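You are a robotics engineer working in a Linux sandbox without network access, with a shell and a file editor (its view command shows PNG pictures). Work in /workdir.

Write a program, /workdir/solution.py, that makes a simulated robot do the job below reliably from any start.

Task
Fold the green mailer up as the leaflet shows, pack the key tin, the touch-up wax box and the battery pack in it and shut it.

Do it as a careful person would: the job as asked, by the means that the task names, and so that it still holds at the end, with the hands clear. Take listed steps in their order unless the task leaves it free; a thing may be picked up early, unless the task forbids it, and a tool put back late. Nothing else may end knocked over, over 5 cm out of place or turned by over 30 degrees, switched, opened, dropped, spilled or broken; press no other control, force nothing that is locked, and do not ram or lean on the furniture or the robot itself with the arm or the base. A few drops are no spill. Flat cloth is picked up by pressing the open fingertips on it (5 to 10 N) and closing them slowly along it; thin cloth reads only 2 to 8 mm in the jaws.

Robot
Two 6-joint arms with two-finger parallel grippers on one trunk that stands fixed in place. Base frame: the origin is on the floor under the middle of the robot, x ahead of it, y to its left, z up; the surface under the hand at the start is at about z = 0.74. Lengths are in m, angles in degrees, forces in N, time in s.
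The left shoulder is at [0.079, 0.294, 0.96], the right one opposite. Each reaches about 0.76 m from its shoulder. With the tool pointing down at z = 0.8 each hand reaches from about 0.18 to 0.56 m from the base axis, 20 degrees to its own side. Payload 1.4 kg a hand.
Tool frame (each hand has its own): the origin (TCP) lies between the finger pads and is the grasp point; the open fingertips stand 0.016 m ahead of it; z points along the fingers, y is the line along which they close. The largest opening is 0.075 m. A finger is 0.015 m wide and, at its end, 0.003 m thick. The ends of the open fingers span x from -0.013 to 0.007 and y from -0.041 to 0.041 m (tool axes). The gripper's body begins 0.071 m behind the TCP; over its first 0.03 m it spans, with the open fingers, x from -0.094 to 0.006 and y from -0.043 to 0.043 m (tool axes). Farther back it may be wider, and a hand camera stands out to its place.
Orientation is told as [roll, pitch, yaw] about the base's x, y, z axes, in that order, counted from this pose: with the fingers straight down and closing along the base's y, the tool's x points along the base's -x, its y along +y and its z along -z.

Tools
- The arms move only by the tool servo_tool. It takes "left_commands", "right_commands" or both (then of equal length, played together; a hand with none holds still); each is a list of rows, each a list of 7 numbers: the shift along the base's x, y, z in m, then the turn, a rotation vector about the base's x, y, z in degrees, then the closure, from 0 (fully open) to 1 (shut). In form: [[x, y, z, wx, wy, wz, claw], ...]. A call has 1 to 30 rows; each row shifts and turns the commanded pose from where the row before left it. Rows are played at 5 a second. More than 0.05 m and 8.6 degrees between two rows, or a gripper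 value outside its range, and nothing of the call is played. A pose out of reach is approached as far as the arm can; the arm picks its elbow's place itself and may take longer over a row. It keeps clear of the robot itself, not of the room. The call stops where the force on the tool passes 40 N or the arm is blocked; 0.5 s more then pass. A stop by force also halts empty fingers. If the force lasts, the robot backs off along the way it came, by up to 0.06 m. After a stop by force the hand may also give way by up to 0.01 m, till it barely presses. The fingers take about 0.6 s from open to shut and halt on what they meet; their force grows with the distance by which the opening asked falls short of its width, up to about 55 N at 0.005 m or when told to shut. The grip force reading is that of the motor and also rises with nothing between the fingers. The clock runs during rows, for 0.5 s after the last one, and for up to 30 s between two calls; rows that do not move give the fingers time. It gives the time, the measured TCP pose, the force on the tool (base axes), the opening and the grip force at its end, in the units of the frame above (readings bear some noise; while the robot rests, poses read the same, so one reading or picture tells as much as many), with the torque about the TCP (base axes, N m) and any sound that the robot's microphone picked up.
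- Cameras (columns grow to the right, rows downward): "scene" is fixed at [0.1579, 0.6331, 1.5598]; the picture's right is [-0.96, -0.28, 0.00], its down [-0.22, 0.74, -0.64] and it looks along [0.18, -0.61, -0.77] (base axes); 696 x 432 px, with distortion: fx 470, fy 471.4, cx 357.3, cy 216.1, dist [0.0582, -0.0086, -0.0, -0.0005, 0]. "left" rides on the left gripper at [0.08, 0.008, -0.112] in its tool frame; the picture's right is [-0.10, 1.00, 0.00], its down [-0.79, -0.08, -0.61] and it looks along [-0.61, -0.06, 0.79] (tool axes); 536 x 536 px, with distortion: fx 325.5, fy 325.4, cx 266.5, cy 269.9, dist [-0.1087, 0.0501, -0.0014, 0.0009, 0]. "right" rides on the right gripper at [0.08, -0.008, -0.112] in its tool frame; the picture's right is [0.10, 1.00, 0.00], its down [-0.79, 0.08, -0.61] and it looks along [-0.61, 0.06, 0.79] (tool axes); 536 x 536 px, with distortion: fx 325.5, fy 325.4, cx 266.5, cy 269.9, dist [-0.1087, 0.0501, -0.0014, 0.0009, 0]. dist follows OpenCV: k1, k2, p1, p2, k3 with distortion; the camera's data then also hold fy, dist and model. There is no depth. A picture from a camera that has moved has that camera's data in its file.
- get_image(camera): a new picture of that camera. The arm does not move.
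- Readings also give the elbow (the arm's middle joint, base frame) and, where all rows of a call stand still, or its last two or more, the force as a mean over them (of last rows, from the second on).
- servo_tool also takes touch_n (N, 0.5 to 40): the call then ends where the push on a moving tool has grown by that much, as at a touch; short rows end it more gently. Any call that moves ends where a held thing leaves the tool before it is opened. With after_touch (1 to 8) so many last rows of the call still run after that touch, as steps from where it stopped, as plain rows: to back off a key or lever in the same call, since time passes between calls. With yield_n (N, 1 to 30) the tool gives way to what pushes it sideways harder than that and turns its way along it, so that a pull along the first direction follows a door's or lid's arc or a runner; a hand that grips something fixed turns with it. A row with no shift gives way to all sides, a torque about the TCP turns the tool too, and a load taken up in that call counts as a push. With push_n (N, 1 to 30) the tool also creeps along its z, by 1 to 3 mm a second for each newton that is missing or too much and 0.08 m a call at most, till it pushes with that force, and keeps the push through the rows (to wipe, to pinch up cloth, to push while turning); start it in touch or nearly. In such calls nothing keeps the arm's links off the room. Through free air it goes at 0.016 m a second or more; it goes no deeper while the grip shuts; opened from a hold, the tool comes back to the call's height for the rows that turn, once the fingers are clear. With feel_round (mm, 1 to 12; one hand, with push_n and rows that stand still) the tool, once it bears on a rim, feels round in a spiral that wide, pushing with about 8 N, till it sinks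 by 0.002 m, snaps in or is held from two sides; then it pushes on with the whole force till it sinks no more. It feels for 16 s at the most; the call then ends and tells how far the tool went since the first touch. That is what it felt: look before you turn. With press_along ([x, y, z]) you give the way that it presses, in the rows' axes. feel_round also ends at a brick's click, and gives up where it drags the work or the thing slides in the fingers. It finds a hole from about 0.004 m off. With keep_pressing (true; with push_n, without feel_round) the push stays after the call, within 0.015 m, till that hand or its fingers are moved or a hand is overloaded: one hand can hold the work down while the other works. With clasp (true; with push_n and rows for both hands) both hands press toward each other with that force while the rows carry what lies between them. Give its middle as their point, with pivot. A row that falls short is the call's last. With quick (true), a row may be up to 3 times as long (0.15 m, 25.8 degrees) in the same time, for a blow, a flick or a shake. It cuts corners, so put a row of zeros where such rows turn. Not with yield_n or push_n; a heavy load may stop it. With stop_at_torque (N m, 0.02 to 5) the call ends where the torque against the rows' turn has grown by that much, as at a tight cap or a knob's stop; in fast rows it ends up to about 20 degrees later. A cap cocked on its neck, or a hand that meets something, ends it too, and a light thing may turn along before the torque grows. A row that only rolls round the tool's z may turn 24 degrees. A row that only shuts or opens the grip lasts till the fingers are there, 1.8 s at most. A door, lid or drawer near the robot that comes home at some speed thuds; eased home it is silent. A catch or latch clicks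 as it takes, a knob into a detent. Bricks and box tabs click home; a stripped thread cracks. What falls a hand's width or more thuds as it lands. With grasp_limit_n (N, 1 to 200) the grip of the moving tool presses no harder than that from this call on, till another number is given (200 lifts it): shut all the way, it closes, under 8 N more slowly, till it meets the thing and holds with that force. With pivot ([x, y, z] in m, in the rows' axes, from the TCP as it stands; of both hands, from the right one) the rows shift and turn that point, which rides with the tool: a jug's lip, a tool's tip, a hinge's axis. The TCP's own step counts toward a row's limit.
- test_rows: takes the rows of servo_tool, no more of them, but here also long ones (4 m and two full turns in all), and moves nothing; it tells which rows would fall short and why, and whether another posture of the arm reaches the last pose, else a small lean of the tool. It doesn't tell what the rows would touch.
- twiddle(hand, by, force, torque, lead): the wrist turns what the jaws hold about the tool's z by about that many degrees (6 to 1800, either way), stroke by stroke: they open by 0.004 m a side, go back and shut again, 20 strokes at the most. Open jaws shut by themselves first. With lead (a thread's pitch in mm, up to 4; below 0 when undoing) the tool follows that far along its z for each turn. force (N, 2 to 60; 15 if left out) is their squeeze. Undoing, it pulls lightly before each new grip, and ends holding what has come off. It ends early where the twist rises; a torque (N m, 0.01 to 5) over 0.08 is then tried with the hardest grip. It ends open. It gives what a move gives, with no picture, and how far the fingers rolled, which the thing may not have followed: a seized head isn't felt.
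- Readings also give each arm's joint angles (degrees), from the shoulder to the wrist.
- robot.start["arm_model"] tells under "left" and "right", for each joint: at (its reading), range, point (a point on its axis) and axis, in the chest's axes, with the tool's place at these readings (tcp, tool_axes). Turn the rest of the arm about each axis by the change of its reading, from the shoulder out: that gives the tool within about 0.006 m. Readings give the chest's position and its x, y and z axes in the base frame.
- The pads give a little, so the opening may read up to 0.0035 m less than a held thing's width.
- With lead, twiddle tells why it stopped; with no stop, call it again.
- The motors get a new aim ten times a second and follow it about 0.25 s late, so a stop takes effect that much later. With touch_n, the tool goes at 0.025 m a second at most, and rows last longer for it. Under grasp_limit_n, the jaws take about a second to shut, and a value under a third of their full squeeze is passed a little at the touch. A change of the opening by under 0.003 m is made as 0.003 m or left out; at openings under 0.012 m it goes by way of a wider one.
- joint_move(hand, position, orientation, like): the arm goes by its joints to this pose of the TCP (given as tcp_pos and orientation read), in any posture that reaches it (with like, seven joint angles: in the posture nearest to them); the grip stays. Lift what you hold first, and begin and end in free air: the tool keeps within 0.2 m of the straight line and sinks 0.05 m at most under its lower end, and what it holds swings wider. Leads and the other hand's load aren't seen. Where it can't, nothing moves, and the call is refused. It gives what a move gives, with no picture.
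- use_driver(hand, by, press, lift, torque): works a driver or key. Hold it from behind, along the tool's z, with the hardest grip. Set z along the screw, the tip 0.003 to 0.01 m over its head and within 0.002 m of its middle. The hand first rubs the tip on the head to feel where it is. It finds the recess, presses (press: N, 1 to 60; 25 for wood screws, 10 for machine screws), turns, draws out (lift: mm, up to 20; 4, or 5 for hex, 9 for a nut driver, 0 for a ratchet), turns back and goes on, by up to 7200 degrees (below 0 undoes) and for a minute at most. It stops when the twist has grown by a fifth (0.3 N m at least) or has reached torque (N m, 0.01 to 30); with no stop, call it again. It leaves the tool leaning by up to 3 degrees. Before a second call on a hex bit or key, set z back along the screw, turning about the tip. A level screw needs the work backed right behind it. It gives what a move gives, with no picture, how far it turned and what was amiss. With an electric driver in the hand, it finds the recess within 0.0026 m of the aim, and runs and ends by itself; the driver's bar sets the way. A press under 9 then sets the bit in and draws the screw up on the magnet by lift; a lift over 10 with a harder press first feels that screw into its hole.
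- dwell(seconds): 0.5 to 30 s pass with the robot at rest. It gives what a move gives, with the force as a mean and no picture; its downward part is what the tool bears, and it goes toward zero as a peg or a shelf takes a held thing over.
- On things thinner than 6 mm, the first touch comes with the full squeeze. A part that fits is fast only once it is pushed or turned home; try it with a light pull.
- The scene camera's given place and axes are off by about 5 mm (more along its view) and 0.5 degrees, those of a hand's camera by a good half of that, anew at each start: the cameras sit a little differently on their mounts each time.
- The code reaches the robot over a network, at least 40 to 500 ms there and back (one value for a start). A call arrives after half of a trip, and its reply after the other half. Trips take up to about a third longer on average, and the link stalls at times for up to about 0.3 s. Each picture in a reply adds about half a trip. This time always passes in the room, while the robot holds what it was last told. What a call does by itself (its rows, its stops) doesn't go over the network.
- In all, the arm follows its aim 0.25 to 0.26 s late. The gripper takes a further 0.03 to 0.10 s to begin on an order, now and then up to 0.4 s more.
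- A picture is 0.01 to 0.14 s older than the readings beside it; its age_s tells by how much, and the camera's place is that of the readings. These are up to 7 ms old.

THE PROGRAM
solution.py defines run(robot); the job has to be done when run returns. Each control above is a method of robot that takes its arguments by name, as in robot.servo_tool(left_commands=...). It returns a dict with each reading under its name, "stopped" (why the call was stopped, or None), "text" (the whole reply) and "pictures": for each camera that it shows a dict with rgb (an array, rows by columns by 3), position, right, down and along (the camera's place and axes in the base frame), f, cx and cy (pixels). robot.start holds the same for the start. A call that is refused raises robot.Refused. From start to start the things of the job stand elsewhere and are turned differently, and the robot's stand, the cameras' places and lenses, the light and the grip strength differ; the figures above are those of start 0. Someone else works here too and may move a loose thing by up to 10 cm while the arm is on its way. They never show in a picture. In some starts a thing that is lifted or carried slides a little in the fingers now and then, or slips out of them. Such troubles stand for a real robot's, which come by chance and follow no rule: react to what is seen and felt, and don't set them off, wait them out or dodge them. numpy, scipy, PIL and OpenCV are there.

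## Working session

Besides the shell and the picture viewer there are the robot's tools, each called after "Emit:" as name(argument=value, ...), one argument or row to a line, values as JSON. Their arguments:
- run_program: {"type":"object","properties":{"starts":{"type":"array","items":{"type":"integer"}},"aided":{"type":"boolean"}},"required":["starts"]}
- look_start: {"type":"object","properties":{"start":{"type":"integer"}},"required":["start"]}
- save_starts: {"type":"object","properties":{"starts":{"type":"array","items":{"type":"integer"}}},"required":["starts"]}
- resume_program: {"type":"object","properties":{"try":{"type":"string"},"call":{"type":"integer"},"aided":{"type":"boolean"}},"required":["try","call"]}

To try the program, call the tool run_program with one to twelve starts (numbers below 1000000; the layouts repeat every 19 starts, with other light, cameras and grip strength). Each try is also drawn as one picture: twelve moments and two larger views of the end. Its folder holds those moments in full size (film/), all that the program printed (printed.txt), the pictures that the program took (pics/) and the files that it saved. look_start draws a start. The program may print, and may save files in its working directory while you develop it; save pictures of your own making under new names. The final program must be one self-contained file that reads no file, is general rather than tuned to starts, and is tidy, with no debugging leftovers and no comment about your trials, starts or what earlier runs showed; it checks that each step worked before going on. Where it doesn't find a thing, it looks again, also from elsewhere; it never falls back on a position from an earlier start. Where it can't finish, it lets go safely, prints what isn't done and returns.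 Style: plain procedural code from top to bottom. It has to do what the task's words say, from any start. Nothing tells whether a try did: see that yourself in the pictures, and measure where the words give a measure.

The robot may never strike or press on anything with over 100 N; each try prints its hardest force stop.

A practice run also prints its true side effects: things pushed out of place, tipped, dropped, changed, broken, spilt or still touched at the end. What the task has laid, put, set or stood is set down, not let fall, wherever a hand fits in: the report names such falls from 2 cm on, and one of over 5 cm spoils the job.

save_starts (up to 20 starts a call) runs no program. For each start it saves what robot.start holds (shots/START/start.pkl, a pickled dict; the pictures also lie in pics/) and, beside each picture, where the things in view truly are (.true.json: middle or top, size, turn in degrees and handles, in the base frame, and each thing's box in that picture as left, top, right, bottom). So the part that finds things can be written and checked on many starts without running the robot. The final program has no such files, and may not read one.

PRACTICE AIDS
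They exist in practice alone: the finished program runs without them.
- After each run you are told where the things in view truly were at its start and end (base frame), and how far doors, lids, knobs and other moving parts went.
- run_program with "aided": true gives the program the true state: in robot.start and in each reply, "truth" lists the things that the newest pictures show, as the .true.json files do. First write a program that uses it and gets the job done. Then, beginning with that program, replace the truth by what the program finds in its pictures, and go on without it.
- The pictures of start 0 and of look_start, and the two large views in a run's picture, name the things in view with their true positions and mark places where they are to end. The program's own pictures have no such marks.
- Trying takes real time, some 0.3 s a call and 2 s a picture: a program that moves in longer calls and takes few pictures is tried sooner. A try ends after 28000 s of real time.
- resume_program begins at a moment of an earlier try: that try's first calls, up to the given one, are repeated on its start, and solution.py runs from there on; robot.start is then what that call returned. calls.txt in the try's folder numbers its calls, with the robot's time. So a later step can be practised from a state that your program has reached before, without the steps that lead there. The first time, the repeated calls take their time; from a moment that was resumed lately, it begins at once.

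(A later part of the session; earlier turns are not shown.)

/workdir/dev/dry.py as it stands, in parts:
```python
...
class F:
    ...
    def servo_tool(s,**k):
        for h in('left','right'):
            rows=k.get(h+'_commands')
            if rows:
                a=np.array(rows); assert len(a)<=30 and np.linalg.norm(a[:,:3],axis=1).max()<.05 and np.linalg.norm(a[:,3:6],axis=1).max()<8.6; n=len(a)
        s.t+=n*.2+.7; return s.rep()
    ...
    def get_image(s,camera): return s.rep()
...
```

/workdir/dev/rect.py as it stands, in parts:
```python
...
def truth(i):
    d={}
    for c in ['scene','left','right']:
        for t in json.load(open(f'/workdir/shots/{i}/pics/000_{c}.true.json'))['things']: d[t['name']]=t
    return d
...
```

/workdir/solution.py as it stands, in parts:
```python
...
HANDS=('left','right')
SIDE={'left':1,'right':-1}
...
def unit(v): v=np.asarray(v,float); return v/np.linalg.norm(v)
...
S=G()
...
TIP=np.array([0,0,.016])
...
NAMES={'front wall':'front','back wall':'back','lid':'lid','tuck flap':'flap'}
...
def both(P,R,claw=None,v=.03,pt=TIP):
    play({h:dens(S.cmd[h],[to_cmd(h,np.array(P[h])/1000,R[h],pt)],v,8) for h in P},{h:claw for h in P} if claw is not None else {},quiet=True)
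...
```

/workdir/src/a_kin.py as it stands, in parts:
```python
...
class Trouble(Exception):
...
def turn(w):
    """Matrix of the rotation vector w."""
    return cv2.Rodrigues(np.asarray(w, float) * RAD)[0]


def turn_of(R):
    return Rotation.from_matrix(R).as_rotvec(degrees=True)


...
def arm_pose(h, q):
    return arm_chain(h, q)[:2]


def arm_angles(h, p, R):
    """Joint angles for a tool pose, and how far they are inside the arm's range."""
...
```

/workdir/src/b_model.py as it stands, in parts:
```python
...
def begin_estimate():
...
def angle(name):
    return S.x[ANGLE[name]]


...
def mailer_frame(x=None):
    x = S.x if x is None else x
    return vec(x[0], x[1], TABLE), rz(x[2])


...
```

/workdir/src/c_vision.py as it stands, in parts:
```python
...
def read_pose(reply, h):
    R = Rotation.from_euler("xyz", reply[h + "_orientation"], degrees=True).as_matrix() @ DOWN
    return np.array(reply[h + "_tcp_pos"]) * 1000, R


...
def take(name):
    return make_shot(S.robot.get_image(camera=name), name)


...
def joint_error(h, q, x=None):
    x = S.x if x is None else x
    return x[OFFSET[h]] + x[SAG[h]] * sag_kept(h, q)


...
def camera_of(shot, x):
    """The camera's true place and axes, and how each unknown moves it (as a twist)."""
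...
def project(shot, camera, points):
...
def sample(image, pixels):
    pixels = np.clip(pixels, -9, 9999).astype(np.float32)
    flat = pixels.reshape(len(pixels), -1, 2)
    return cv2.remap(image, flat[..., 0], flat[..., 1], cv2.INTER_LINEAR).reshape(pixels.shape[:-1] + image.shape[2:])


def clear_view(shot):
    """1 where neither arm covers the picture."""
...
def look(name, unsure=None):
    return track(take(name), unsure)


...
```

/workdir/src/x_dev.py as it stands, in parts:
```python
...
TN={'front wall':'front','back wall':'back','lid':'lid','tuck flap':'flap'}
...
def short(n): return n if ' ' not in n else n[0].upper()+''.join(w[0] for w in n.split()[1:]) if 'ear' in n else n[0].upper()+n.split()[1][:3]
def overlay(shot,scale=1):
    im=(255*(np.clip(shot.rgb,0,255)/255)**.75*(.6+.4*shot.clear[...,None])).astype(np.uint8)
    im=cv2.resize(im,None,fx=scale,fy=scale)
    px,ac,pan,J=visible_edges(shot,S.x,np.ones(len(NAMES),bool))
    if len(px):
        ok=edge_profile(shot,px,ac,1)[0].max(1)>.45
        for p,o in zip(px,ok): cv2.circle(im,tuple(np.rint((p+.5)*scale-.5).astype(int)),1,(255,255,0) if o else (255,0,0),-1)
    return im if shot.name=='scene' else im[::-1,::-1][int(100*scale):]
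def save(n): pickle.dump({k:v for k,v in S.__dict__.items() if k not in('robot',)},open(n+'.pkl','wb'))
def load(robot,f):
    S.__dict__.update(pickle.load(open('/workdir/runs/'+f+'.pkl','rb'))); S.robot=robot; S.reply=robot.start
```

View /workdir/v/a.png

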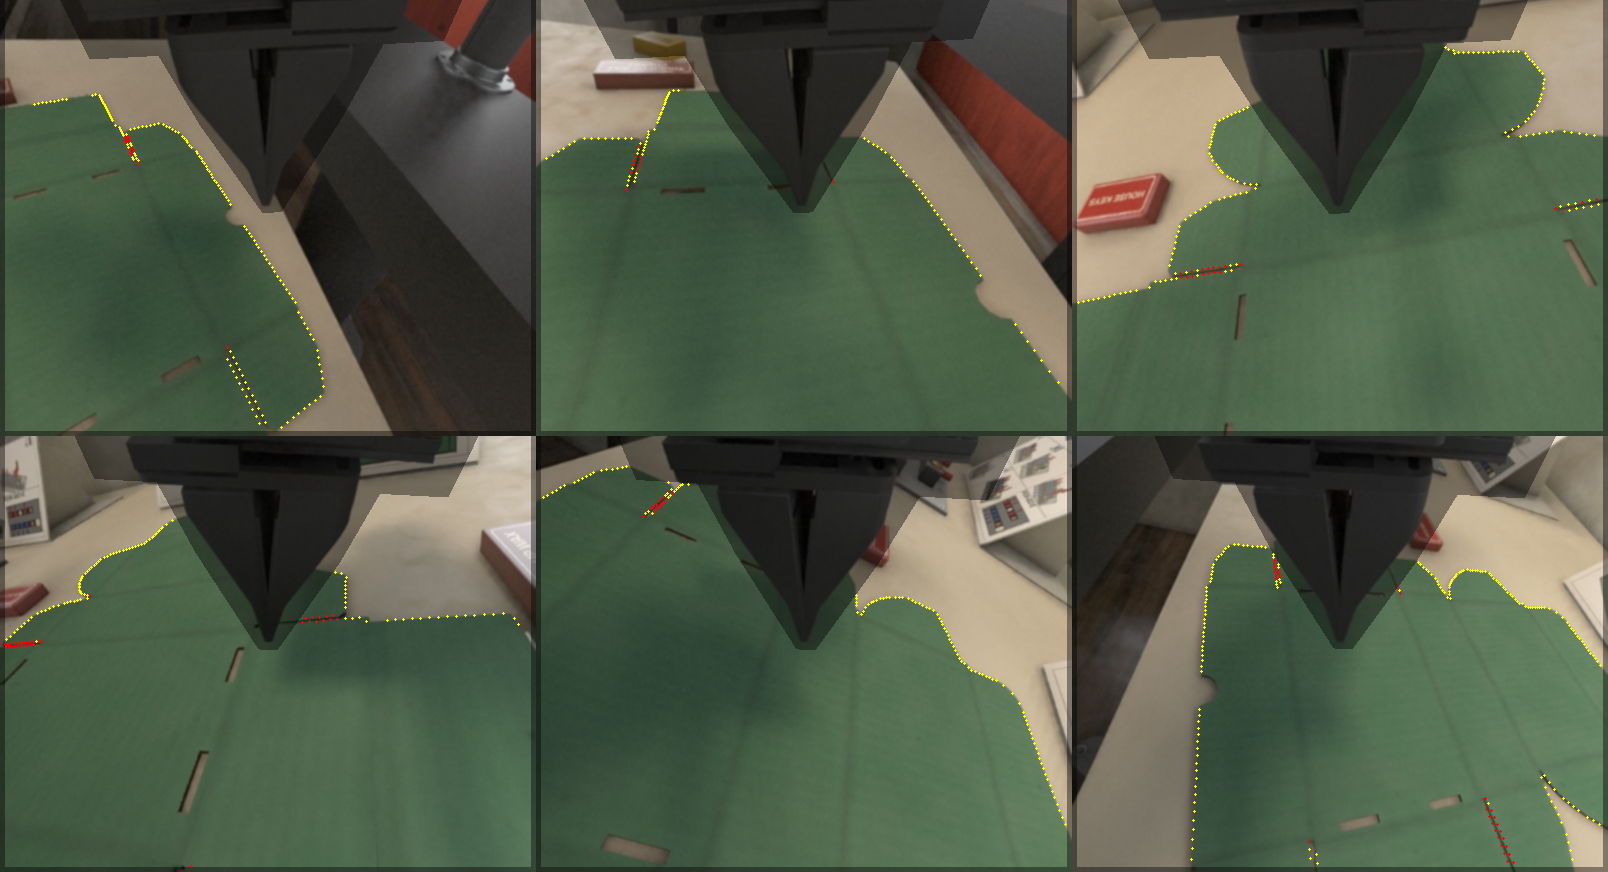

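```bash
cd /workdir/src; cat > d_motion.py <<'E'


# ---------------------------------------------------------------- moving

def begin(robot):
    S.robot, S.reply = robot, robot.start
    S.aim = {h: read_pose(robot.start, h) for h in HANDS}
    S.grip = {h: 0.0 for h in HANDS}
    begin_estimate()


def pad(sign, gap):
    """The end of one finger's pad, in the tool's frame."""
    return vec(0, sign * gap / 2, 16)


def at(point, R, tip=TIP):
    """The TCP pose that puts a point of the tool at a point of the mailer's frame."""
    origin, axes = mailer_frame()
    return origin + axes @ (np.asarray(point, float) - R @ tip), axes @ R


def true_pose(h):
    q = arm_angles(h, *read_pose(S.reply, h))[0]
    return arm_pose(h, q + joint_error(h, q))


def tip_place(h, tip=TIP):
    """Where a point of the tool is, in the mailer's frame."""
    p, R = true_pose(h)
    origin, axes = mailer_frame()
    return axes.T @ (p + R @ tip - origin)


def aim_for(h, pose):
    q = arm_angles(h, *pose)[0]
    q, spare = arm_angles(h, *arm_pose(h, q - joint_error(h, q)))
    if spare < 0.5 or arm_angles(h, *pose)[1] < -3:
        raise Trouble("a place is out of the %s hand's reach" % h)
    return arm_pose(h, q)


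def line(h, poses, step=30.0, swivel=8.0):
    """Rows along straight lines through the poses."""
    rows, (p0, R0) = [], S.aim[h]
    for pose in poses:
        p1, R1 = aim_for(h, pose)
        w = turn_of(R1 @ R0.T)
        count = int(max(np.linalg.norm(p1 - p0) / step, np.linalg.norm(w) / swivel)) + 1
        rows += [(p0 + (p1 - p0) * k / count, turn(w * k / count) @ R0) for k in range(1, count + 1)]
        p0, R0 = p1, R1
    return rows


def arc(h, pose):
    """Rows along which all joints turn evenly to the pose."""
    q0, q1 = arm_angles(h, *S.aim[h])[0], arm_angles(h, *aim_for(h, pose))[0]
    fine = [arm_pose(h, q0 + (q1 - q0) * k / 8) for k in range(9)]
    count = int(8 * max(max(np.linalg.norm(a[0] - b[0]) / 40, np.linalg.norm(turn_of(a[1] @ b[1].T)) / 8)
                        for a, b in zip(fine, fine[1:]))) + 1
    return [arm_pose(h, q0 + (q1 - q0) * k / count) for k in range(1, count + 1)]


def play(paths, gaps=None, **options):
    """Plays rows for one hand or both. Tells whether all of them were played."""
    for h, gap in (gaps or {}).items():
        S.grip[h] = float(np.clip(1 - gap / OPENING, 0, 1))
    count = max(len(rows) for rows in paths.values())
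    for first in range(0, count, 30):
        commands = {}
        for h, rows in paths.items():
            commands[h + "_commands"] = []
            for k in range(first, min(count, first + 30)):
                (p0, R0), (p1, R1) = S.aim[h], rows[min(k, len(rows) - 1)]
                commands[h + "_commands"].append([*map(float, (p1 - p0) / 1000), *map(float, turn_of(R1 @ R0.T)), S.grip[h]])
                S.aim[h] = p1, R1
        S.reply = S.robot.servo_tool(**commands, **options)
        if S.reply["stopped"] or any("out of reach" in key for key in S.reply):
            for h in paths:
                S.aim[h] = read_pose(S.reply, h)
            return False
    return True


def glide(h, poses, step=30.0, gap=None, **options):
    return play({h: line(h, poses, step)}, None if gap is None else {h: gap}, **options)


def swing(h, pose, gap=None):
    return play({h: arc(h, pose)}, None if gap is None else {h: gap})


def set_gap(h, gap, **options):
    return play({h: [S.aim[h]]}, {h: gap}, **options)


def sided(h, R):
    """A pose of the left hand, as it is for the left hand or mirrored for the right one."""
    mirror = np.diag([1.0, SIDE[h], 1.0])
    return mirror @ R @ mirror


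def rest_pose(h):
    return vec(310, 370 * SIDE[h], 950), sided(h, rz(-20) @ DOWN)


def rest(*hands):
    play({h: arc(h, rest_pose(h)) for h in hands})
E
cat > e_find.py <<'E'


# ---------------------------------------------------------------- finding the mailer and the hands

MAP_X, MAP_Y = np.arange(-100, 950, 4.0), np.arange(-650, 650, 4.0)


def table_map(shot, image, height=3.0):
    """A picture as seen from straight above, with the mask of what it covers."""
    camera = camera_of(shot, S.x)
    grid = np.stack([*np.meshgrid(MAP_X, MAP_Y, indexing="ij"), np.full((len(MAP_X), len(MAP_Y)), TABLE + height)], -1)
    rays = grid - camera[0]
    pixels = project(shot, camera, grid)
    ahead = rays @ camera[1][:, 2] > 0.6 * np.linalg.norm(rays, axis=-1)
    return sample(image, pixels), sample(clear_view(shot), pixels) * ahead


def match_blank(shots):
    """The place of the flat blank that agrees best with the green in these pictures, and the share that agrees."""
    maps = [table_map(shot, shot.green) for shot in shots]
    cover = sum(seen for _, seen in maps)
    evidence = (sum((2 * green - 1) * seen for green, seen in maps) / np.maximum(cover, 1)).astype(np.float32)
    best = (-1, None)
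    for yaw in np.arange(-180, 180, 3.0):
        shape = np.zeros((161, 161), np.uint8)
        for outline in OUTLINES:
            cv2.fillConvexPoly(shape, np.rint((outline @ rz(yaw)[:2, :2].T / 4 + 80)[:, ::-1]).astype(np.int32), 1)
        kernel = 1.5 * shape.astype(np.float32) - 0.5 * cv2.dilate(shape, np.ones((11, 11), np.uint8))
        score = cv2.filter2D(evidence, -1, kernel, borderType=cv2.BORDER_CONSTANT) / np.abs(kernel).sum()
        i, j = np.unravel_index(score.argmax(), score.shape)
        if score[i, j] > best[0]:
            best = score[i, j], vec(MAP_X[i], MAP_Y[j], yaw)
    return best[1], best[0]


def side_view(h, x):
    return vec(x, 230 * SIDE[h], 930), sided(h, rz(-80) @ rx(0) @ DOWN)


def find_blank():
    rest(*HANDS)
    shots = [take("scene")]
    place, share = match_blank(shots)
    for h in HANDS:
        if share < 0.65:
            swing(h, side_view(h, 380))
            shots.append(take(h))
            rest(h)
            place, share = match_blank(shots)
    if share < 0.4:
        raise Trouble("the flat mailer was not found")
    S.x[PLACE] = place
    track(shots[0])


def find_fingertips(shot):
    """Corrects the camera's place on its mount from where the open fingertips show against the green card."""
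    h = shot.name
    p, R = arm_pose(h, shot.q[h] + joint_error(h, shot.q[h]))
    camera, rows, misses = camera_of(shot, S.x), [], []
    for s in (1, -1):
        tip = p + R @ [6, s * (shot.gap[h] / 2 + 1.2), 16]
        pixel = project(shot, camera, tip)
        along = unit(pixel - project(shot, camera, tip - R @ [0, 5 * s * 0.3, 5]))
        a, b = np.meshgrid(np.arange(-26, 18, 0.25), np.arange(-22, 22, 0.25), indexing="ij")
        window = pixel + a[..., None] * along + b[..., None] * vec(along[1], -along[0])
        excess = sample(shot.excess, window)
        card = np.median(excess[-20:])
        labels = ndimage.label(excess < (card + np.percentile(excess[:40], 10)) / 2)[0]
        finger = labels == np.argmax(np.bincount(labels[0], minlength=2)[1:]) + 1
        if np.median(sample(shot.green, window)[-20:]) < 0.8 or not finger.any() or a[finger].max() > 16:
            return False
        seen = window[finger & (a > a[finger].max() - 2)].mean(0)
        slopes = np.stack([project(shot, camera, tip + 0.1 * e) - pixel for e in np.eye(3)], -1) * 10
        J = np.zeros((2, len(S.x)))
        J[:, MOUNT[h]] = -np.hstack([slopes, np.cross(tip, slopes)]) @ camera[2][MOUNT[h]].T
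        rows.append(J)
        misses.append(seen - pixel)
    correct(np.vstack(rows), np.concatenate(misses), 0.7)
    return True


def learn_arm(h):
    """Looks at the flat blank from several postures, which shows the errors of the arm's readings."""
    s = SIDE[h]
    middle = vec(np.clip(S.x[0], 300, 390), S.x[1], TABLE)
    for shift, R in (((20, 80, 170), rz(-30) @ ry(-5)), ((0, 80, 120), rz(-80) @ ry(-5)),
                     ((30, 60, 130), rz(-50) @ ry(5) @ rx(-20)), ((10, 60, 100), rz(-50) @ ry(-20) @ rx(15)),
                     ((40, 30, 100), rz(10))):
        swing(h, (middle + vec(*shift) * [1, s, 1], sided(h, R @ DOWN)), OPENING)
        look(h)
    for x in (45, 60, 30):
        swing(h, at((x, 0, 45), mailer_frame()[1].T @ sided(h, rz(-20) @ ry(-8) @ DOWN)))
        shot = take(h)
        found = find_fingertips(shot)
        track(shot)
        if found:
            break
    glide(h, [(true_pose(h)[0] + [0, 0, 100], true_pose(h)[1])])
    rest(h)
E
cat >> x_dev.py <<'E'
DEV=SimpleNamespace(n=0,truth={},quiet=False,pics=True)
_make,_track,_play=make_shot,track,play
def make_shot(reply,name):
    DEV.truth={t['name']:t for t in reply.get('truth',[])}; DEV.reply=reply
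    return _make(reply,name)
def track(shot,unsure=None):
    x0=S.x.copy(); c0=S.cov.copy(); h=shot.name
    tip=lambda: tip_place(h) if h in HANDS else S.x[:3].copy()
    a=tip(); f,s=_track(shot,unsure); DEV.n+=1
    T={TN[n[13:]]:t['now'] for n,t in DEV.truth.items() if n[13:] in TN and 'now' in t}; m=DEV.truth.get('green mailer')
    txt=' '.join(f"{short(n)}={angle(n):.0f}"+(f"/{T[n]:.0f}" if n in T and abs(T[n]-angle(n))>1.5 else '') for n in NAMES[1:] if n in T and (abs(T[n]-x0[ANGLE[n]])>2.5 or abs(angle(n)-x0[ANGLE[n]])>2.5 or n in(unsure or{})) or n not in T and n in (unsure or {}))
    if not DEV.quiet: print(f" #{DEV.n} {h[0]} t{S.reply['time']:.0f} {sum(f.values()):.0f}/{sum(s.values()):.0f} d{np.round(tip()-a,1)} box{np.round(S.x[:3],0)}"+(f" T[{m['centre'][0]*1000:.0f} {m['centre'][1]*1000:.0f} {m['yaw']+90:.0f}]"+(f" tilt{m['tilt']}" if m['tilt'] else '') if m else ''),txt)
    if DEV.pics:
        cv2.imwrite(f'o{DEV.n:03d}.jpg',overlay(shot)[...,::-1])
        pickle.dump((x0,c0,dict(S.seen_at),{k:v for k,v in DEV.reply.items()} if getattr(shot,'lens') is DEV.reply['pictures'].get(h) else None,h,unsure),open(f'o{DEV.n:03d}.pkl','wb'))
    return f,s
def play(paths,gaps=None,**o):
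    ok=_play(paths,gaps,**o); r=S.reply
    extra={k:v for k,v in r.items() if k not in S.robot.start and k not in('truth',) and 'allow a turn' not in k}
    if not ok or extra: print(' !!',r['time'],r['stopped'],str(extra)[:260])
    return ok
def say(h,tip=TIP,tag=''):
    p,R=S.aim[h]; q=arm_angles(h,p,R)[0]; p,R=arm_pose(h,q+joint_error(h,q)); o,A=mailer_frame()
    print(f"  {tag} {h[0]} t{S.reply['time']:.0f} aim{np.round(A.T@(p+R@tip-o),1)} at{np.round(tip_place(h,tip),1)} F{np.round(A.T@S.reply[h+'_contact_force'],0)} gap{S.reply[h+'_finger_gap']*1000:.1f}")
def peek(*cams,tag=''):
    T={}
    for c in cams: T.update({t['name']:t for t in S.robot.get_image(camera=c).get('truth',[])})
    m=T.get('green mailer',{})
    print('  TRUE',tag,m.get('centre'),m.get('yaw'),m.get('tilt'),' '.join(f"{short(TN[n[13:]])}={t['now']:.0f}" for n,t in sorted(T.items()) if n[13:] in TN and 'now' in t and abs(t['now'])>1.5))
E
cat > mk.sh <<'E'
#!/bin/bash
# mk.sh experiment.py : development build;  mk.sh : final build
cd /workdir/src
if [ -n "$1" ]; then cat [a-w]_*.py x_dev.py "$@" > /workdir/solution.py; else cat [a-w]_*.py z_run.py > /workdir/solution.py; fi
E
chmod +x mk.sh
cat > e1.py <<'E'
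_corr=correct
def correct(J,miss,spread):
    print('TIPMISS',miss, 'mount',S.x[43:55]); _corr(J,miss,spread); print('after',miss-J@np.linalg.pinv(J,rcond=1e-2)@miss, S.x[43:55])
def run(robot):
    begin(robot); find_blank()
    for h in HANDS: learn_arm(h)
    look('scene'); save('cal')
E
./mk.sh e1.py
cat > t2.py <<'E'
for f in ('a_kin','b_model','c_vision','d_motion','e_find','x_dev'): exec(open(f+'.py').read())
import json,time
for i in range(19):
    st=pickle.load(open(f'/workdir/shots/{i}/start.pkl','rb')); begin_estimate()
    T={t['name']:t for c in ('scene','left','right') for t in json.load(open(f'/workdir/shots/{i}/pics/000_{c}.true.json'))['things']}['green mailer']
    t0=time.time(); sh=make_shot(st,'scene'); p,s=match_blank([sh]); S.x[:3]=p; f,n=_track(sh)
    print(i,round(s,2),p-[T['centre'][0]*1000,T['centre'][1]*1000,T['yaw']+90],S.x[:3]-[T['centre'][0]*1000,T['centre'][1]*1000,T['yaw']+90],sum(f.values()),sum(n.values()),round(time.time()-t0,1))
for h in HANDS: print(arm_angles(h,*rest_pose(h)),arm_angles(h,*side_view(h,380)))
E
python3 t2.py
```

```text
0 0.52 [ 0. -6.  0.] [ 2.67 -4.3   0.18] 187.0 221 0.5
1 0.91 [-3.  5. -1.] [-4.37  0.85  0.1 ] 384.0 444 0.5
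2 0.35 [18.  8.  7.] [28.07  9.82 -1.6 ] 59.0 191 0.5
3 0.75 [-9.  8.  1.] [-5.92  1.27 -0.22] 266.0 353 0.5
4 0.68 [1. 0. 1.] [-1.3   1.69  0.53] 178.0 357 0.5
5 0.75 [ 6. -1.  1.] [ 5.21 -5.48  0.16] 310.0 359 0.5
6 0.79 [-2. -4.  1.] [-1.22  0.91 -0.  ] 311.0 364 0.5
7 0.73 [-8. -3.  0.] [-5.55  2.15 -0.22] 205.0 319 0.5
8 0.85 [ 6. 14.  1.] [ 1.31 10.84  0.02] 277.0 376 0.5
9 0.83 [-7.  7.  0.] [-2.95  2.17 -0.18] 261.0 363 0.5
10 0.54 [ 4.  9. -1.] [ 0.89 10.86 -0.35] 140.0 300 0.5
11 0.86 [-4.  1.  1.] [ 1.75  1.37 -0.1 ] 261.0 425 0.5
12 0.72 [ 3. 20.  0.] [6.49 7.49 0.76] 319.0 366 0.5
13 0.83 [ 2.  9. -1.] [-2.23  2.28  0.02] 295.0 414 0.5
14 0.76 [-6. 23. -1.] [-0.62  2.27  0.27] 307.0 414 0.5
15 0.89 [ 2.  7. -1.] [ 5.5  10.85 -0.92] 350.0 439 0.5
16 0.75 [ 3. -1.  0.] [ 1.01 -0.84 -0.42] 212.0 326 0.5
17 0.79 [-3. 18. -1.] [-2.27 13.6   0.61] 244.0 363 0.5
18 0.47 [  2. -13.   2.] [ -3.89 -11.04   0.76] 203.0 266 0.5
(array([-10.68,   5.72, 105.41,  68.86,  90.  , -30.68]), np.float64(19.13701662675473)) (array([ 19.08,  17.17,  96.15,  66.67,  90.  , -60.92]), np.float64(21.328954681932956))
(array([-10.68,   5.72, 105.41,  68.86,  90.  , -30.68]), np.float64(19.13701662675473)) (array([ 19.08,  17.17,  96.15,  66.67,  90.  , -60.92]), np.float64(21.328954681932956))
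```

Emit:
run_program(
  starts=[3,0,13,10],
  aided=true,
)

```text
start 3: the program crashed; ended at 2 s after 2 calls; force stops 0; side effects: none; picture: runs/018_start3/film.png
truly, at the start (base frame, m): green mailer middle [0.325, -0.006, 0.741], turned -79.0 degrees; key tin middle [0.537, 0.262, 0.748], turned -125.0 degrees; green mailer inside top [0.329, -0.005, 0.743], turned -79.0 degrees; touch-up wax box middle [0.478, -0.2, 0.748], turned 99.0 degrees; battery pack middle [0.559, -0.153, 0.749], turned -157.0 degrees; green mailer left back ear middle [0.39, 0.13, 0.741], turned to 0.0 degrees (shut 90.0, open 0.0); green mailer left wall top middle [0.294, 0.156, 0.741], turned to 0.0 degrees (shut 90.0, open 0.0); green mailer left inner wall middle [0.287, 0.19, 0.741], turned to 0.0 degrees (shut 90.0, open 0.0); green mailer left outer wall middle [0.3, 0.122, 0.741], turned to -0.0 degrees (shut 90.0, open 0.0); green mailer left lid wing middle [0.481, 0.136, 0.741], turned to 0.0 degrees (shut 90.0, open 0.0); green mailer left front ear middle [0.215, 0.096, 0.741], turned to -0.0 degrees (shut 90.0, open 0.0); green mailer back wall middle [0.414, 0.011, 0.741], turned to -0.0 degrees (shut 90.0, open 0.0); green mailer lid middle [0.501, 0.028, 0.741], turned to -0.0 degrees (shut 90.0, open 0.0); green mailer front wall middle [0.236, -0.023, 0.741], turned to 0.0 degrees (shut 90.0, open 0.0); green mailer tuck flap middle [0.585, 0.044, 0.741], turned to -0.0 degrees (shut 90.0, open 0.0); green mailer right back ear middle [0.435, -0.108, 0.741], turned to 0.0 degrees (shut 90.0, open 0.0)
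truly, at the end (base frame, m): green mailer middle [0.325, -0.006, 0.741], turned -79.0 degrees; key tin middle [0.537, 0.262, 0.748], turned -125.0 degrees; green mailer inside top [0.329, -0.005, 0.743], turned -79.0 degrees; touch-up wax box middle [0.478, -0.2, 0.748], turned 99.0 degrees; battery pack middle [0.559, -0.153, 0.749], turned -157.0 degrees; green mailer right inner wall middle [0.362, -0.201, 0.741], turned to 0.0 degrees (shut 90.0, open 0.0); green mailer left inner wall middle [0.287, 0.19, 0.741], turned to 0.0 degrees (shut 90.0, open 0.0); green mailer right wall top middle [0.356, -0.168, 0.741], turned to 0.0 degrees (shut 90.0, open 0.0); green mailer left wall top middle [0.294, 0.156, 0.741], turned to 0.0 degrees (shut 90.0, open 0.0); green mailer right front ear middle [0.26, -0.142, 0.741], turned to -0.0 degrees (shut 90.0, open 0.0); green mailer right outer wall middle [0.349, -0.133, 0.741], turned to -0.0 degrees (shut 90.0, open 0.0); green mailer left outer wall middle [0.3, 0.122, 0.741], turned to -0.0 degrees (shut 90.0, open 0.0); green mailer left back ear middle [0.39, 0.13, 0.741], turned to 0.0 degrees (shut 90.0, open 0.0); green mailer right back ear middle [0.435, -0.108, 0.741], turned to 0.0 degrees (shut 90.0, open 0.0); green mailer left front ear middle [0.215, 0.096, 0.741], turned to -0.0 degrees (shut 90.0, open 0.0); green mailer left lid wing middle [0.481, 0.136, 0.741], turned to 0.0 degrees (shut 90.0, open 0.0)
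truly, parts that move: green mailer left back ear turns from 90 (shut) to 0 (open) degrees: 0 at the start, 0 to 0 on the way, 0 at the end; green mailer left wall top turns from 90 (shut) to 0 (open) degrees: 0 at the start, 0 to 0 on the way, 0 at the end; green mailer left inner wall turns from 90 (shut) to 0 (open) degrees: 0 at the start, 0 to 0 on the way, 0 at the end; green mailer left outer wall turns from 90 (shut) to 0 (open) degrees: -0 at the start, -0 to -0 on the way, -0 at the end; green mailer left lid wing turns from 90 (shut) to 0 (open) degrees: 0 at the start, 0 to 0 on the way, 0 at the end; green mailer left front ear turns from 90 (shut) to 0 (open) degrees: -0 at the start, -0 to -0 on the way, -0 at the end; green mailer back wall turns from 90 (shut) to 0 (open) degrees: -0 at the start, -0 to -0 on the way, -0 at the end; green mailer lid turns from 90 (shut) to 0 (open) degrees: -0 at the start, -0 to -0 on the way, -0 at the end
Traceback (most recent call last):
  File "solution.py", line 748, in run
    begin(robot); find_blank()
                  ~~~~~~~~~~^^
  File "solution.py", line 636, in find_blank
    shots = [take("scene")]
             ~~~~^^^^^^^^^
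  File "solution.py", line 294, in take
    return make_shot(S.robot.get_image(camera=name), name)
  File "solution.py", line 719, in make_shot
    return _make(reply,name)
  File "solution.py", line 280, in make_shot
    q={h: arm_angles(h, *read_pose(reply, h))[0] for h in HANDS},
                         ~~~~~~~~~^^^^^^^^^^
  File "solution.py", line 267, in read_pose
    R = Rotation.from_euler("xyz", reply[h + "_orientation"], degrees=True).as_matrix() @ DOWN
                                   ~~~~~^^^^^^^^^^^^^^^^^^^^
KeyError: 'left_orientation'

start 0: the program crashed; ended at 3 s after 2 calls; force stops 0; side effects: none; picture: runs/018_start0/film.png
truly, at the start (base frame, m): green mailer middle [0.24, 0.096, 0.741], turned -87.0 degrees; key tin middle [0.465, 0.377, 0.748], turned -8.0 degrees; green mailer inside top [0.244, 0.096, 0.743], turned -87.0 degrees; touch-up wax box middle [0.475, -0.162, 0.748], turned -1.0 degrees; battery pack middle [0.265, -0.217, 0.749], turned 80.0 degrees; green mailer left back ear middle [0.323, 0.222, 0.741], turned to 0.0 degrees (shut 90.0, open 0.0); green mailer right inner wall middle [0.251, -0.103, 0.741], turned to 0.0 degrees (shut 90.0, open 0.0); green mailer right back ear middle [0.336, -0.02, 0.741], turned to 0.0 degrees (shut 90.0, open 0.0); green mailer left lid wing middle [0.414, 0.216, 0.741], turned to 0.0 degrees (shut 90.0, open 0.0); green mailer right wall top middle [0.249, -0.069, 0.741], turned to 0.0 degrees (shut 90.0, open 0.0); green mailer right outer wall middle [0.247, -0.034, 0.741], turned to -0.0 degrees (shut 90.0, open 0.0); green mailer back wall middle [0.331, 0.101, 0.741], turned to -0.0 degrees (shut 90.0, open 0.0); green mailer left outer wall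 middle [0.233, 0.226, 0.741], turned to -0.0 degrees (shut 90.0, open 0.0); green mailer left wall top middle [0.232, 0.261, 0.741], turned to 0.0 degrees (shut 90.0, open 0.0); green mailer lid middle [0.419, 0.105, 0.741], turned to -0.0 degrees (shut 90.0, open 0.0); green mailer right lid wing middle [0.426, -0.005, 0.741], turned to 0.0 degrees (shut 90.0, open 0.0)
truly, at the end (base frame, m): green mailer middle [0.24, 0.096, 0.741], turned -87.0 degrees; key tin middle [0.465, 0.377, 0.748], turned -8.0 degrees; green mailer inside top [0.244, 0.096, 0.743], turned -87.0 degrees; touch-up wax box middle [0.475, -0.162, 0.748], turned -1.0 degrees; battery pack middle [0.265, -0.217, 0.749], turned 80.0 degrees; green mailer left inner wall middle [0.23, 0.295, 0.741], turned to 0.0 degrees (shut 90.0, open 0.0); green mailer left wall top middle [0.232, 0.261, 0.741], turned to 0.0 degrees (shut 90.0, open 0.0); green mailer left back ear middle [0.323, 0.222, 0.741], turned to 0.0 degrees (shut 90.0, open 0.0); green mailer left outer wall middle [0.233, 0.226, 0.741], turned to -0.0 degrees (shut 90.0, open 0.0); green mailer left lid wing middle [0.414, 0.216, 0.741], turned to 0.0 degrees (shut 90.0, open 0.0); green mailer left front ear middle [0.145, 0.212, 0.741], turned to -0.0 degrees (shut 90.0, open 0.0); green mailer back wall middle [0.331, 0.101, 0.741], turned to -0.0 degrees (shut 90.0, open 0.0); green mailer right inner wall middle [0.251, -0.103, 0.741], turned to 0.0 degrees (shut 90.0, open 0.0); green mailer lid middle [0.419, 0.105, 0.741], turned to -0.0 degrees (shut 90.0, open 0.0); green mailer right wall top middle [0.249, -0.069, 0.741], turned to 0.0 degrees (shut 90.0, open 0.0); green mailer front wall middle [0.15, 0.091,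 0.741], turned to -0.0 degrees (shut 90.0, open 0.0)
truly, parts that move: green mailer left back ear turns from 90 (shut) to 0 (open) degrees: 0 at the start, 0 to 0 on the way, 0 at the end; green mailer right inner wall turns from 90 (shut) to 0 (open) degrees: 0 at the start, 0 to 0 on the way, 0 at the end; green mailer right back ear turns from 90 (shut) to 0 (open) degrees: 0 at the start, 0 to 0 on the way, 0 at the end; green mailer left lid wing turns from 90 (shut) to 0 (open) degrees: 0 at the start, 0 to 0 on the way, 0 at the end; green mailer right wall top turns from 90 (shut) to 0 (open) degrees: 0 at the start, 0 to 0 on the way, 0 at the end; green mailer right outer wall turns from 90 (shut) to 0 (open) degrees: -0 at the start, -0 to -0 on the way, -0 at the end; green mailer back wall turns from 90 (shut) to 0 (open) degrees: -0 at the start, -0 to -0 on the way, -0 at the end; green mailer left outer wall turns from 90 (shut) to 0 (open) degrees: -0 at the start, -0 to -0 on the way, -0 at the end
Traceback (most recent call last):
  File "solution.py", line 748, in run
    begin(robot); find_blank()
                  ~~~~~~~~~~^^
  File "solution.py", line 636, in find_blank
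    shots = [take("scene")]
             ~~~~^^^^^^^^^
  File "solution.py", line 294, in take
    return make_shot(S.robot.get_image(camera=name), name)
  File "solution.py", line 719, in make_shot
    return _make(reply,name)
  File "solution.py", line 280, in make_shot
    q={h: arm_angles(h, *read_pose(reply, h))[0] for h in HANDS},
                         ~~~~~~~~~^^^^^^^^^^
  File "solution.py", line 267, in read_pose
    R = Rotation.from_euler("xyz", reply[h + "_orientation"], degrees=True).as_matrix() @ DOWN
                                   ~~~~~^^^^^^^^^^^^^^^^^^^^
KeyError: 'left_orientation'

start 13: the program crashed; ended at 2 s after 2 calls; force stops 0; side effects: none; picture: runs/018_start13/film.png
truly, at the start (base frame, m): green mailer middle [0.474, 0.061, 0.741], turned -125.0 degrees; key tin middle [0.701, 0.202, 0.748], turned -72.0 degrees; green mailer inside top [0.477, 0.058, 0.743], turned -125.0 degrees; touch-up wax box middle [0.633, -0.235, 0.748], turned 163.0 degrees; battery pack middle [0.516, -0.231, 0.749], turned 73.0 degrees; green mailer front wall middle [0.4, 0.113, 0.741], turned to 0.0 degrees (shut 90.0, open 0.0); green mailer right front ear middle [0.331, 0.013, 0.741], turned to -0.0 degrees (shut 90.0, open 0.0); green mailer left front ear middle [0.471, 0.211, 0.741], turned to -0.0 degrees (shut 90.0, open 0.0); green mailer right outer wall middle [0.399, -0.046, 0.741], turned to -0.0 degrees (shut 90.0, open 0.0); green mailer right wall top middle [0.379, -0.074, 0.741], turned to 0.0 degrees (shut 90.0, open 0.0); green mailer right inner wall middle [0.359, -0.102, 0.741], turned to 0.0 degrees (shut 90.0, open 0.0); green mailer left outer wall middle [0.549, 0.167, 0.741], turned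 to -0.0 degrees (shut 90.0, open 0.0); green mailer back wall middle [0.548, 0.008, 0.741], turned to -0.0 degrees (shut 90.0, open 0.0); green mailer left wall top middle [0.569, 0.195, 0.741], turned to 0.0 degrees (shut 90.0, open 0.0); green mailer right back ear middle [0.477, -0.09, 0.741], turned to 0.0 degrees (shut 90.0, open 0.0); green mailer left inner wall middle [0.589, 0.223, 0.741], turned to 0.0 degrees (shut 90.0, open 0.0)
truly, at the end (base frame, m): green mailer middle [0.474, 0.061, 0.741], turned -125.0 degrees; key tin middle [0.701, 0.202, 0.748], turned -72.0 degrees; green mailer inside top [0.477, 0.058, 0.743], turned -125.0 degrees; touch-up wax box middle [0.633, -0.235, 0.748], turned 163.0 degrees; battery pack middle [0.516, -0.231, 0.749], turned 73.0 degrees; green mailer left front ear middle [0.471, 0.211, 0.741], turned to -0.0 degrees (shut 90.0, open 0.0); green mailer front wall middle [0.4, 0.113, 0.741], turned to 0.0 degrees (shut 90.0, open 0.0); green mailer right inner wall middle [0.359, -0.102, 0.741], turned to 0.0 degrees (shut 90.0, open 0.0); green mailer right wall top middle [0.379, -0.074, 0.741], turned to 0.0 degrees (shut 90.0, open 0.0); green mailer left wall top middle [0.569, 0.195, 0.741], turned to 0.0 degrees (shut 90.0, open 0.0); green mailer left outer wall middle [0.549, 0.167, 0.741], turned to -0.0 degrees (shut 90.0, open 0.0); green mailer left inner wall middle [0.589, 0.223, 0.741], turned to 0.0 degrees (shut 90.0, open 0.0); green mailer right back ear middle [0.477, -0.09, 0.741], turned to 0.0 degrees (shut 90.0, open 0.0); green mailer right outer wall middle [0.399, -0.046, 0.741], turned to -0.0 degrees (shut 90.0, open 0.0); green mailer right lid wing middle [0.558, -0.133, 0.741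], turned to 0.0 degrees (shut 90.0, open 0.0); green mailer right front ear middle [0.331, 0.013, 0.741], turned to -0.0 degrees (shut 90.0, open 0.0)
truly, parts that move: green mailer front wall turns from 90 (shut) to 0 (open) degrees: 0 at the start, 0 to 0 on the way, 0 at the end; green mailer right front ear turns from 90 (shut) to 0 (open) degrees: -0 at the start, -0 to -0 on the way, -0 at the end; green mailer left front ear turns from 90 (shut) to 0 (open) degrees: -0 at the start, -0 to -0 on the way, -0 at the end; green mailer right outer wall turns from 90 (shut) to 0 (open) degrees: -0 at the start, -0 to -0 on the way, -0 at the end; green mailer right wall top turns from 90 (shut) to 0 (open) degrees: 0 at the start, 0 to 0 on the way, 0 at the end; green mailer right inner wall turns from 90 (shut) to 0 (open) degrees: 0 at the start, 0 to 0 on the way, 0 at the end; green mailer left outer wall turns from 90 (shut) to 0 (open) degrees: -0 at the start, -0 to -0 on the way, -0 at the end; green mailer back wall turns from 90 (shut) to 0 (open) degrees: -0 at the start, -0 to -0 on the way, -0 at the end
Traceback (most recent call last):
  File "solution.py", line 748, in run
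    begin(robot); find_blank()
                  ~~~~~~~~~~^^
  File "solution.py", line 636, in find_blank
    shots = [take("scene")]
             ~~~~^^^^^^^^^
  File "solution.py", line 294, in take
    return make_shot(S.robot.get_image(camera=name), name)
  File "solution.py", line 719, in make_shot
    return _make(reply,name)
  File "solution.py", line 280, in make_shot
    q={h: arm_angles(h, *read_pose(reply, h))[0] for h in HANDS},
                         ~~~~~~~~~^^^^^^^^^^
  File "solution.py", line 267, in read_pose
    R = Rotation.from_euler("xyz", reply[h + "_orientation"], degrees=True).as_matrix() @ DOWN
                                   ~~~~~^^^^^^^^^^^^^^^^^^^^
KeyError: 'left_orientation'

start 10: the program crashed; ended at 3 s after 2 calls; force stops 0; side effects: none; picture: runs/018_start10/film.png
truly, at the start (base frame, m): green mailer middle [0.248, -0.031, 0.741], turned -77.0 degrees; key tin middle [0.493, 0.276, 0.748], turned 50.0 degrees; green mailer inside top [0.252, -0.03, 0.743], turned -77.0 degrees; touch-up wax box middle [0.393, -0.243, 0.748], turned -107.0 degrees; battery pack middle [0.555, -0.208, 0.749], turned 45.0 degrees; green mailer left back ear middle [0.308, 0.108, 0.741], turned to 0.0 degrees (shut 90.0, open 0.0); green mailer right wall top middle [0.286, -0.191, 0.741], turned to 0.0 degrees (shut 90.0, open 0.0); green mailer right inner wall middle [0.293, -0.225, 0.741], turned to 0.0 degrees (shut 90.0, open 0.0); green mailer right back ear middle [0.363, -0.129, 0.741], turned to 0.0 degrees (shut 90.0, open 0.0); green mailer right outer wall middle [0.278, -0.157, 0.741], turned to -0.0 degrees (shut 90.0, open 0.0); green mailer left lid wing middle [0.399, 0.118, 0.741], turned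 to 0.0 degrees (shut 90.0, open 0.0); green mailer left outer wall middle [0.219, 0.096, 0.741], turned to -0.0 degrees (shut 90.0, open 0.0); green mailer left wall top middle [0.211, 0.13, 0.741], turned to 0.0 degrees (shut 90.0, open 0.0); green mailer left inner wall middle [0.203, 0.163, 0.741], turned to 0.0 degrees (shut 90.0, open 0.0); green mailer back wall middle [0.337, -0.01, 0.741], turned to -0.0 degrees (shut 90.0, open 0.0); green mailer right lid wing middle [0.449, -0.097, 0.741], turned to 0.0 degrees (shut 90.0, open 0.0)
truly, at the end (base frame, m): green mailer middle [0.248, -0.031, 0.741], turned -77.0 degrees; key tin middle [0.493, 0.276, 0.748], turned 50.0 degrees; green mailer inside top [0.252, -0.03, 0.743], turned -77.0 degrees; touch-up wax box middle [0.393, -0.243, 0.748], turned -107.0 degrees; battery pack middle [0.555, -0.208, 0.749], turned 45.0 degrees; green mailer right inner wall middle [0.293, -0.225, 0.741], turned to 0.0 degrees (shut 90.0, open 0.0); hammer arrester middle [0.27, 0.572, 0.779], turned -90.0 degrees; green mailer right wall top middle [0.286, -0.191, 0.741], turned to 0.0 degrees (shut 90.0, open 0.0); green mailer right outer wall middle [0.278, -0.157, 0.741], turned to -0.0 degrees (shut 90.0, open 0.0); green mailer left inner wall middle [0.203, 0.163, 0.741], turned to 0.0 degrees (shut 90.0, open 0.0); green mailer right front ear middle [0.189, -0.169, 0.741], turned to -0.0 degrees (shut 90.0, open 0.0); green mailer right back ear middle [0.363, -0.129, 0.741], turned to 0.0 degrees (shut 90.0, open 0.0); green mailer left wall top middle [0.211, 0.13, 0.741], turned to 0.0 degrees (shut 90.0, open 0.0); green mailer left back ear middle [0.308, 0.108, 0.741], turned to 0.0 degrees (shut 90.0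, open 0.0); green mailer left lid wing middle [0.399, 0.118, 0.741], turned to 0.0 degrees (shut 90.0, open 0.0); green mailer left outer wall middle [0.219, 0.096, 0.741], turned to -0.0 degrees (shut 90.0, open 0.0)
truly, parts that move: green mailer left back ear turns from 90 (shut) to 0 (open) degrees: 0 at the start, 0 to 0 on the way, 0 at the end; green mailer right wall top turns from 90 (shut) to 0 (open) degrees: 0 at the start, 0 to 0 on the way, 0 at the end; green mailer right inner wall turns from 90 (shut) to 0 (open) degrees: 0 at the start, 0 to 0 on the way, 0 at the end; green mailer right back ear turns from 90 (shut) to 0 (open) degrees: 0 at the start, 0 to 0 on the way, 0 at the end; green mailer right outer wall turns from 90 (shut) to 0 (open) degrees: -0 at the start, -0 to -0 on the way, -0 at the end; green mailer left lid wing turns from 90 (shut) to 0 (open) degrees: 0 at the start, 0 to 0 on the way, 0 at the end; green mailer left outer wall turns from 90 (shut) to 0 (open) degrees: -0 at the start, -0 to -0 on the way, -0 at the end; green mailer left wall top turns from 90 (shut) to 0 (open) degrees: 0 at the start, 0 to 0 on the way, 0 at the end
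Traceback (most recent call last):
  File "solution.py", line 748, in run
    begin(robot); find_blank()
                  ~~~~~~~~~~^^
  File "solution.py", line 636, in find_blank
    shots = [take("scene")]
             ~~~~^^^^^^^^^
  File "solution.py", line 294, in take
    return make_shot(S.robot.get_image(camera=name), name)
  File "solution.py", line 719, in make_shot
    return _make(reply,name)
  File "solution.py", line 280, in make_shot
    q={h: arm_angles(h, *read_pose(reply, h))[0] for h in HANDS},
                         ~~~~~~~~~^^^^^^^^^^
  File "solution.py", line 267, in read_pose
    R = Rotation.from_euler("xyz", reply[h + "_orientation"], degrees=True).as_matrix() @ DOWN
                                   ~~~~~^^^^^^^^^^^^^^^^^^^^
KeyError: 'left_orientation'
```

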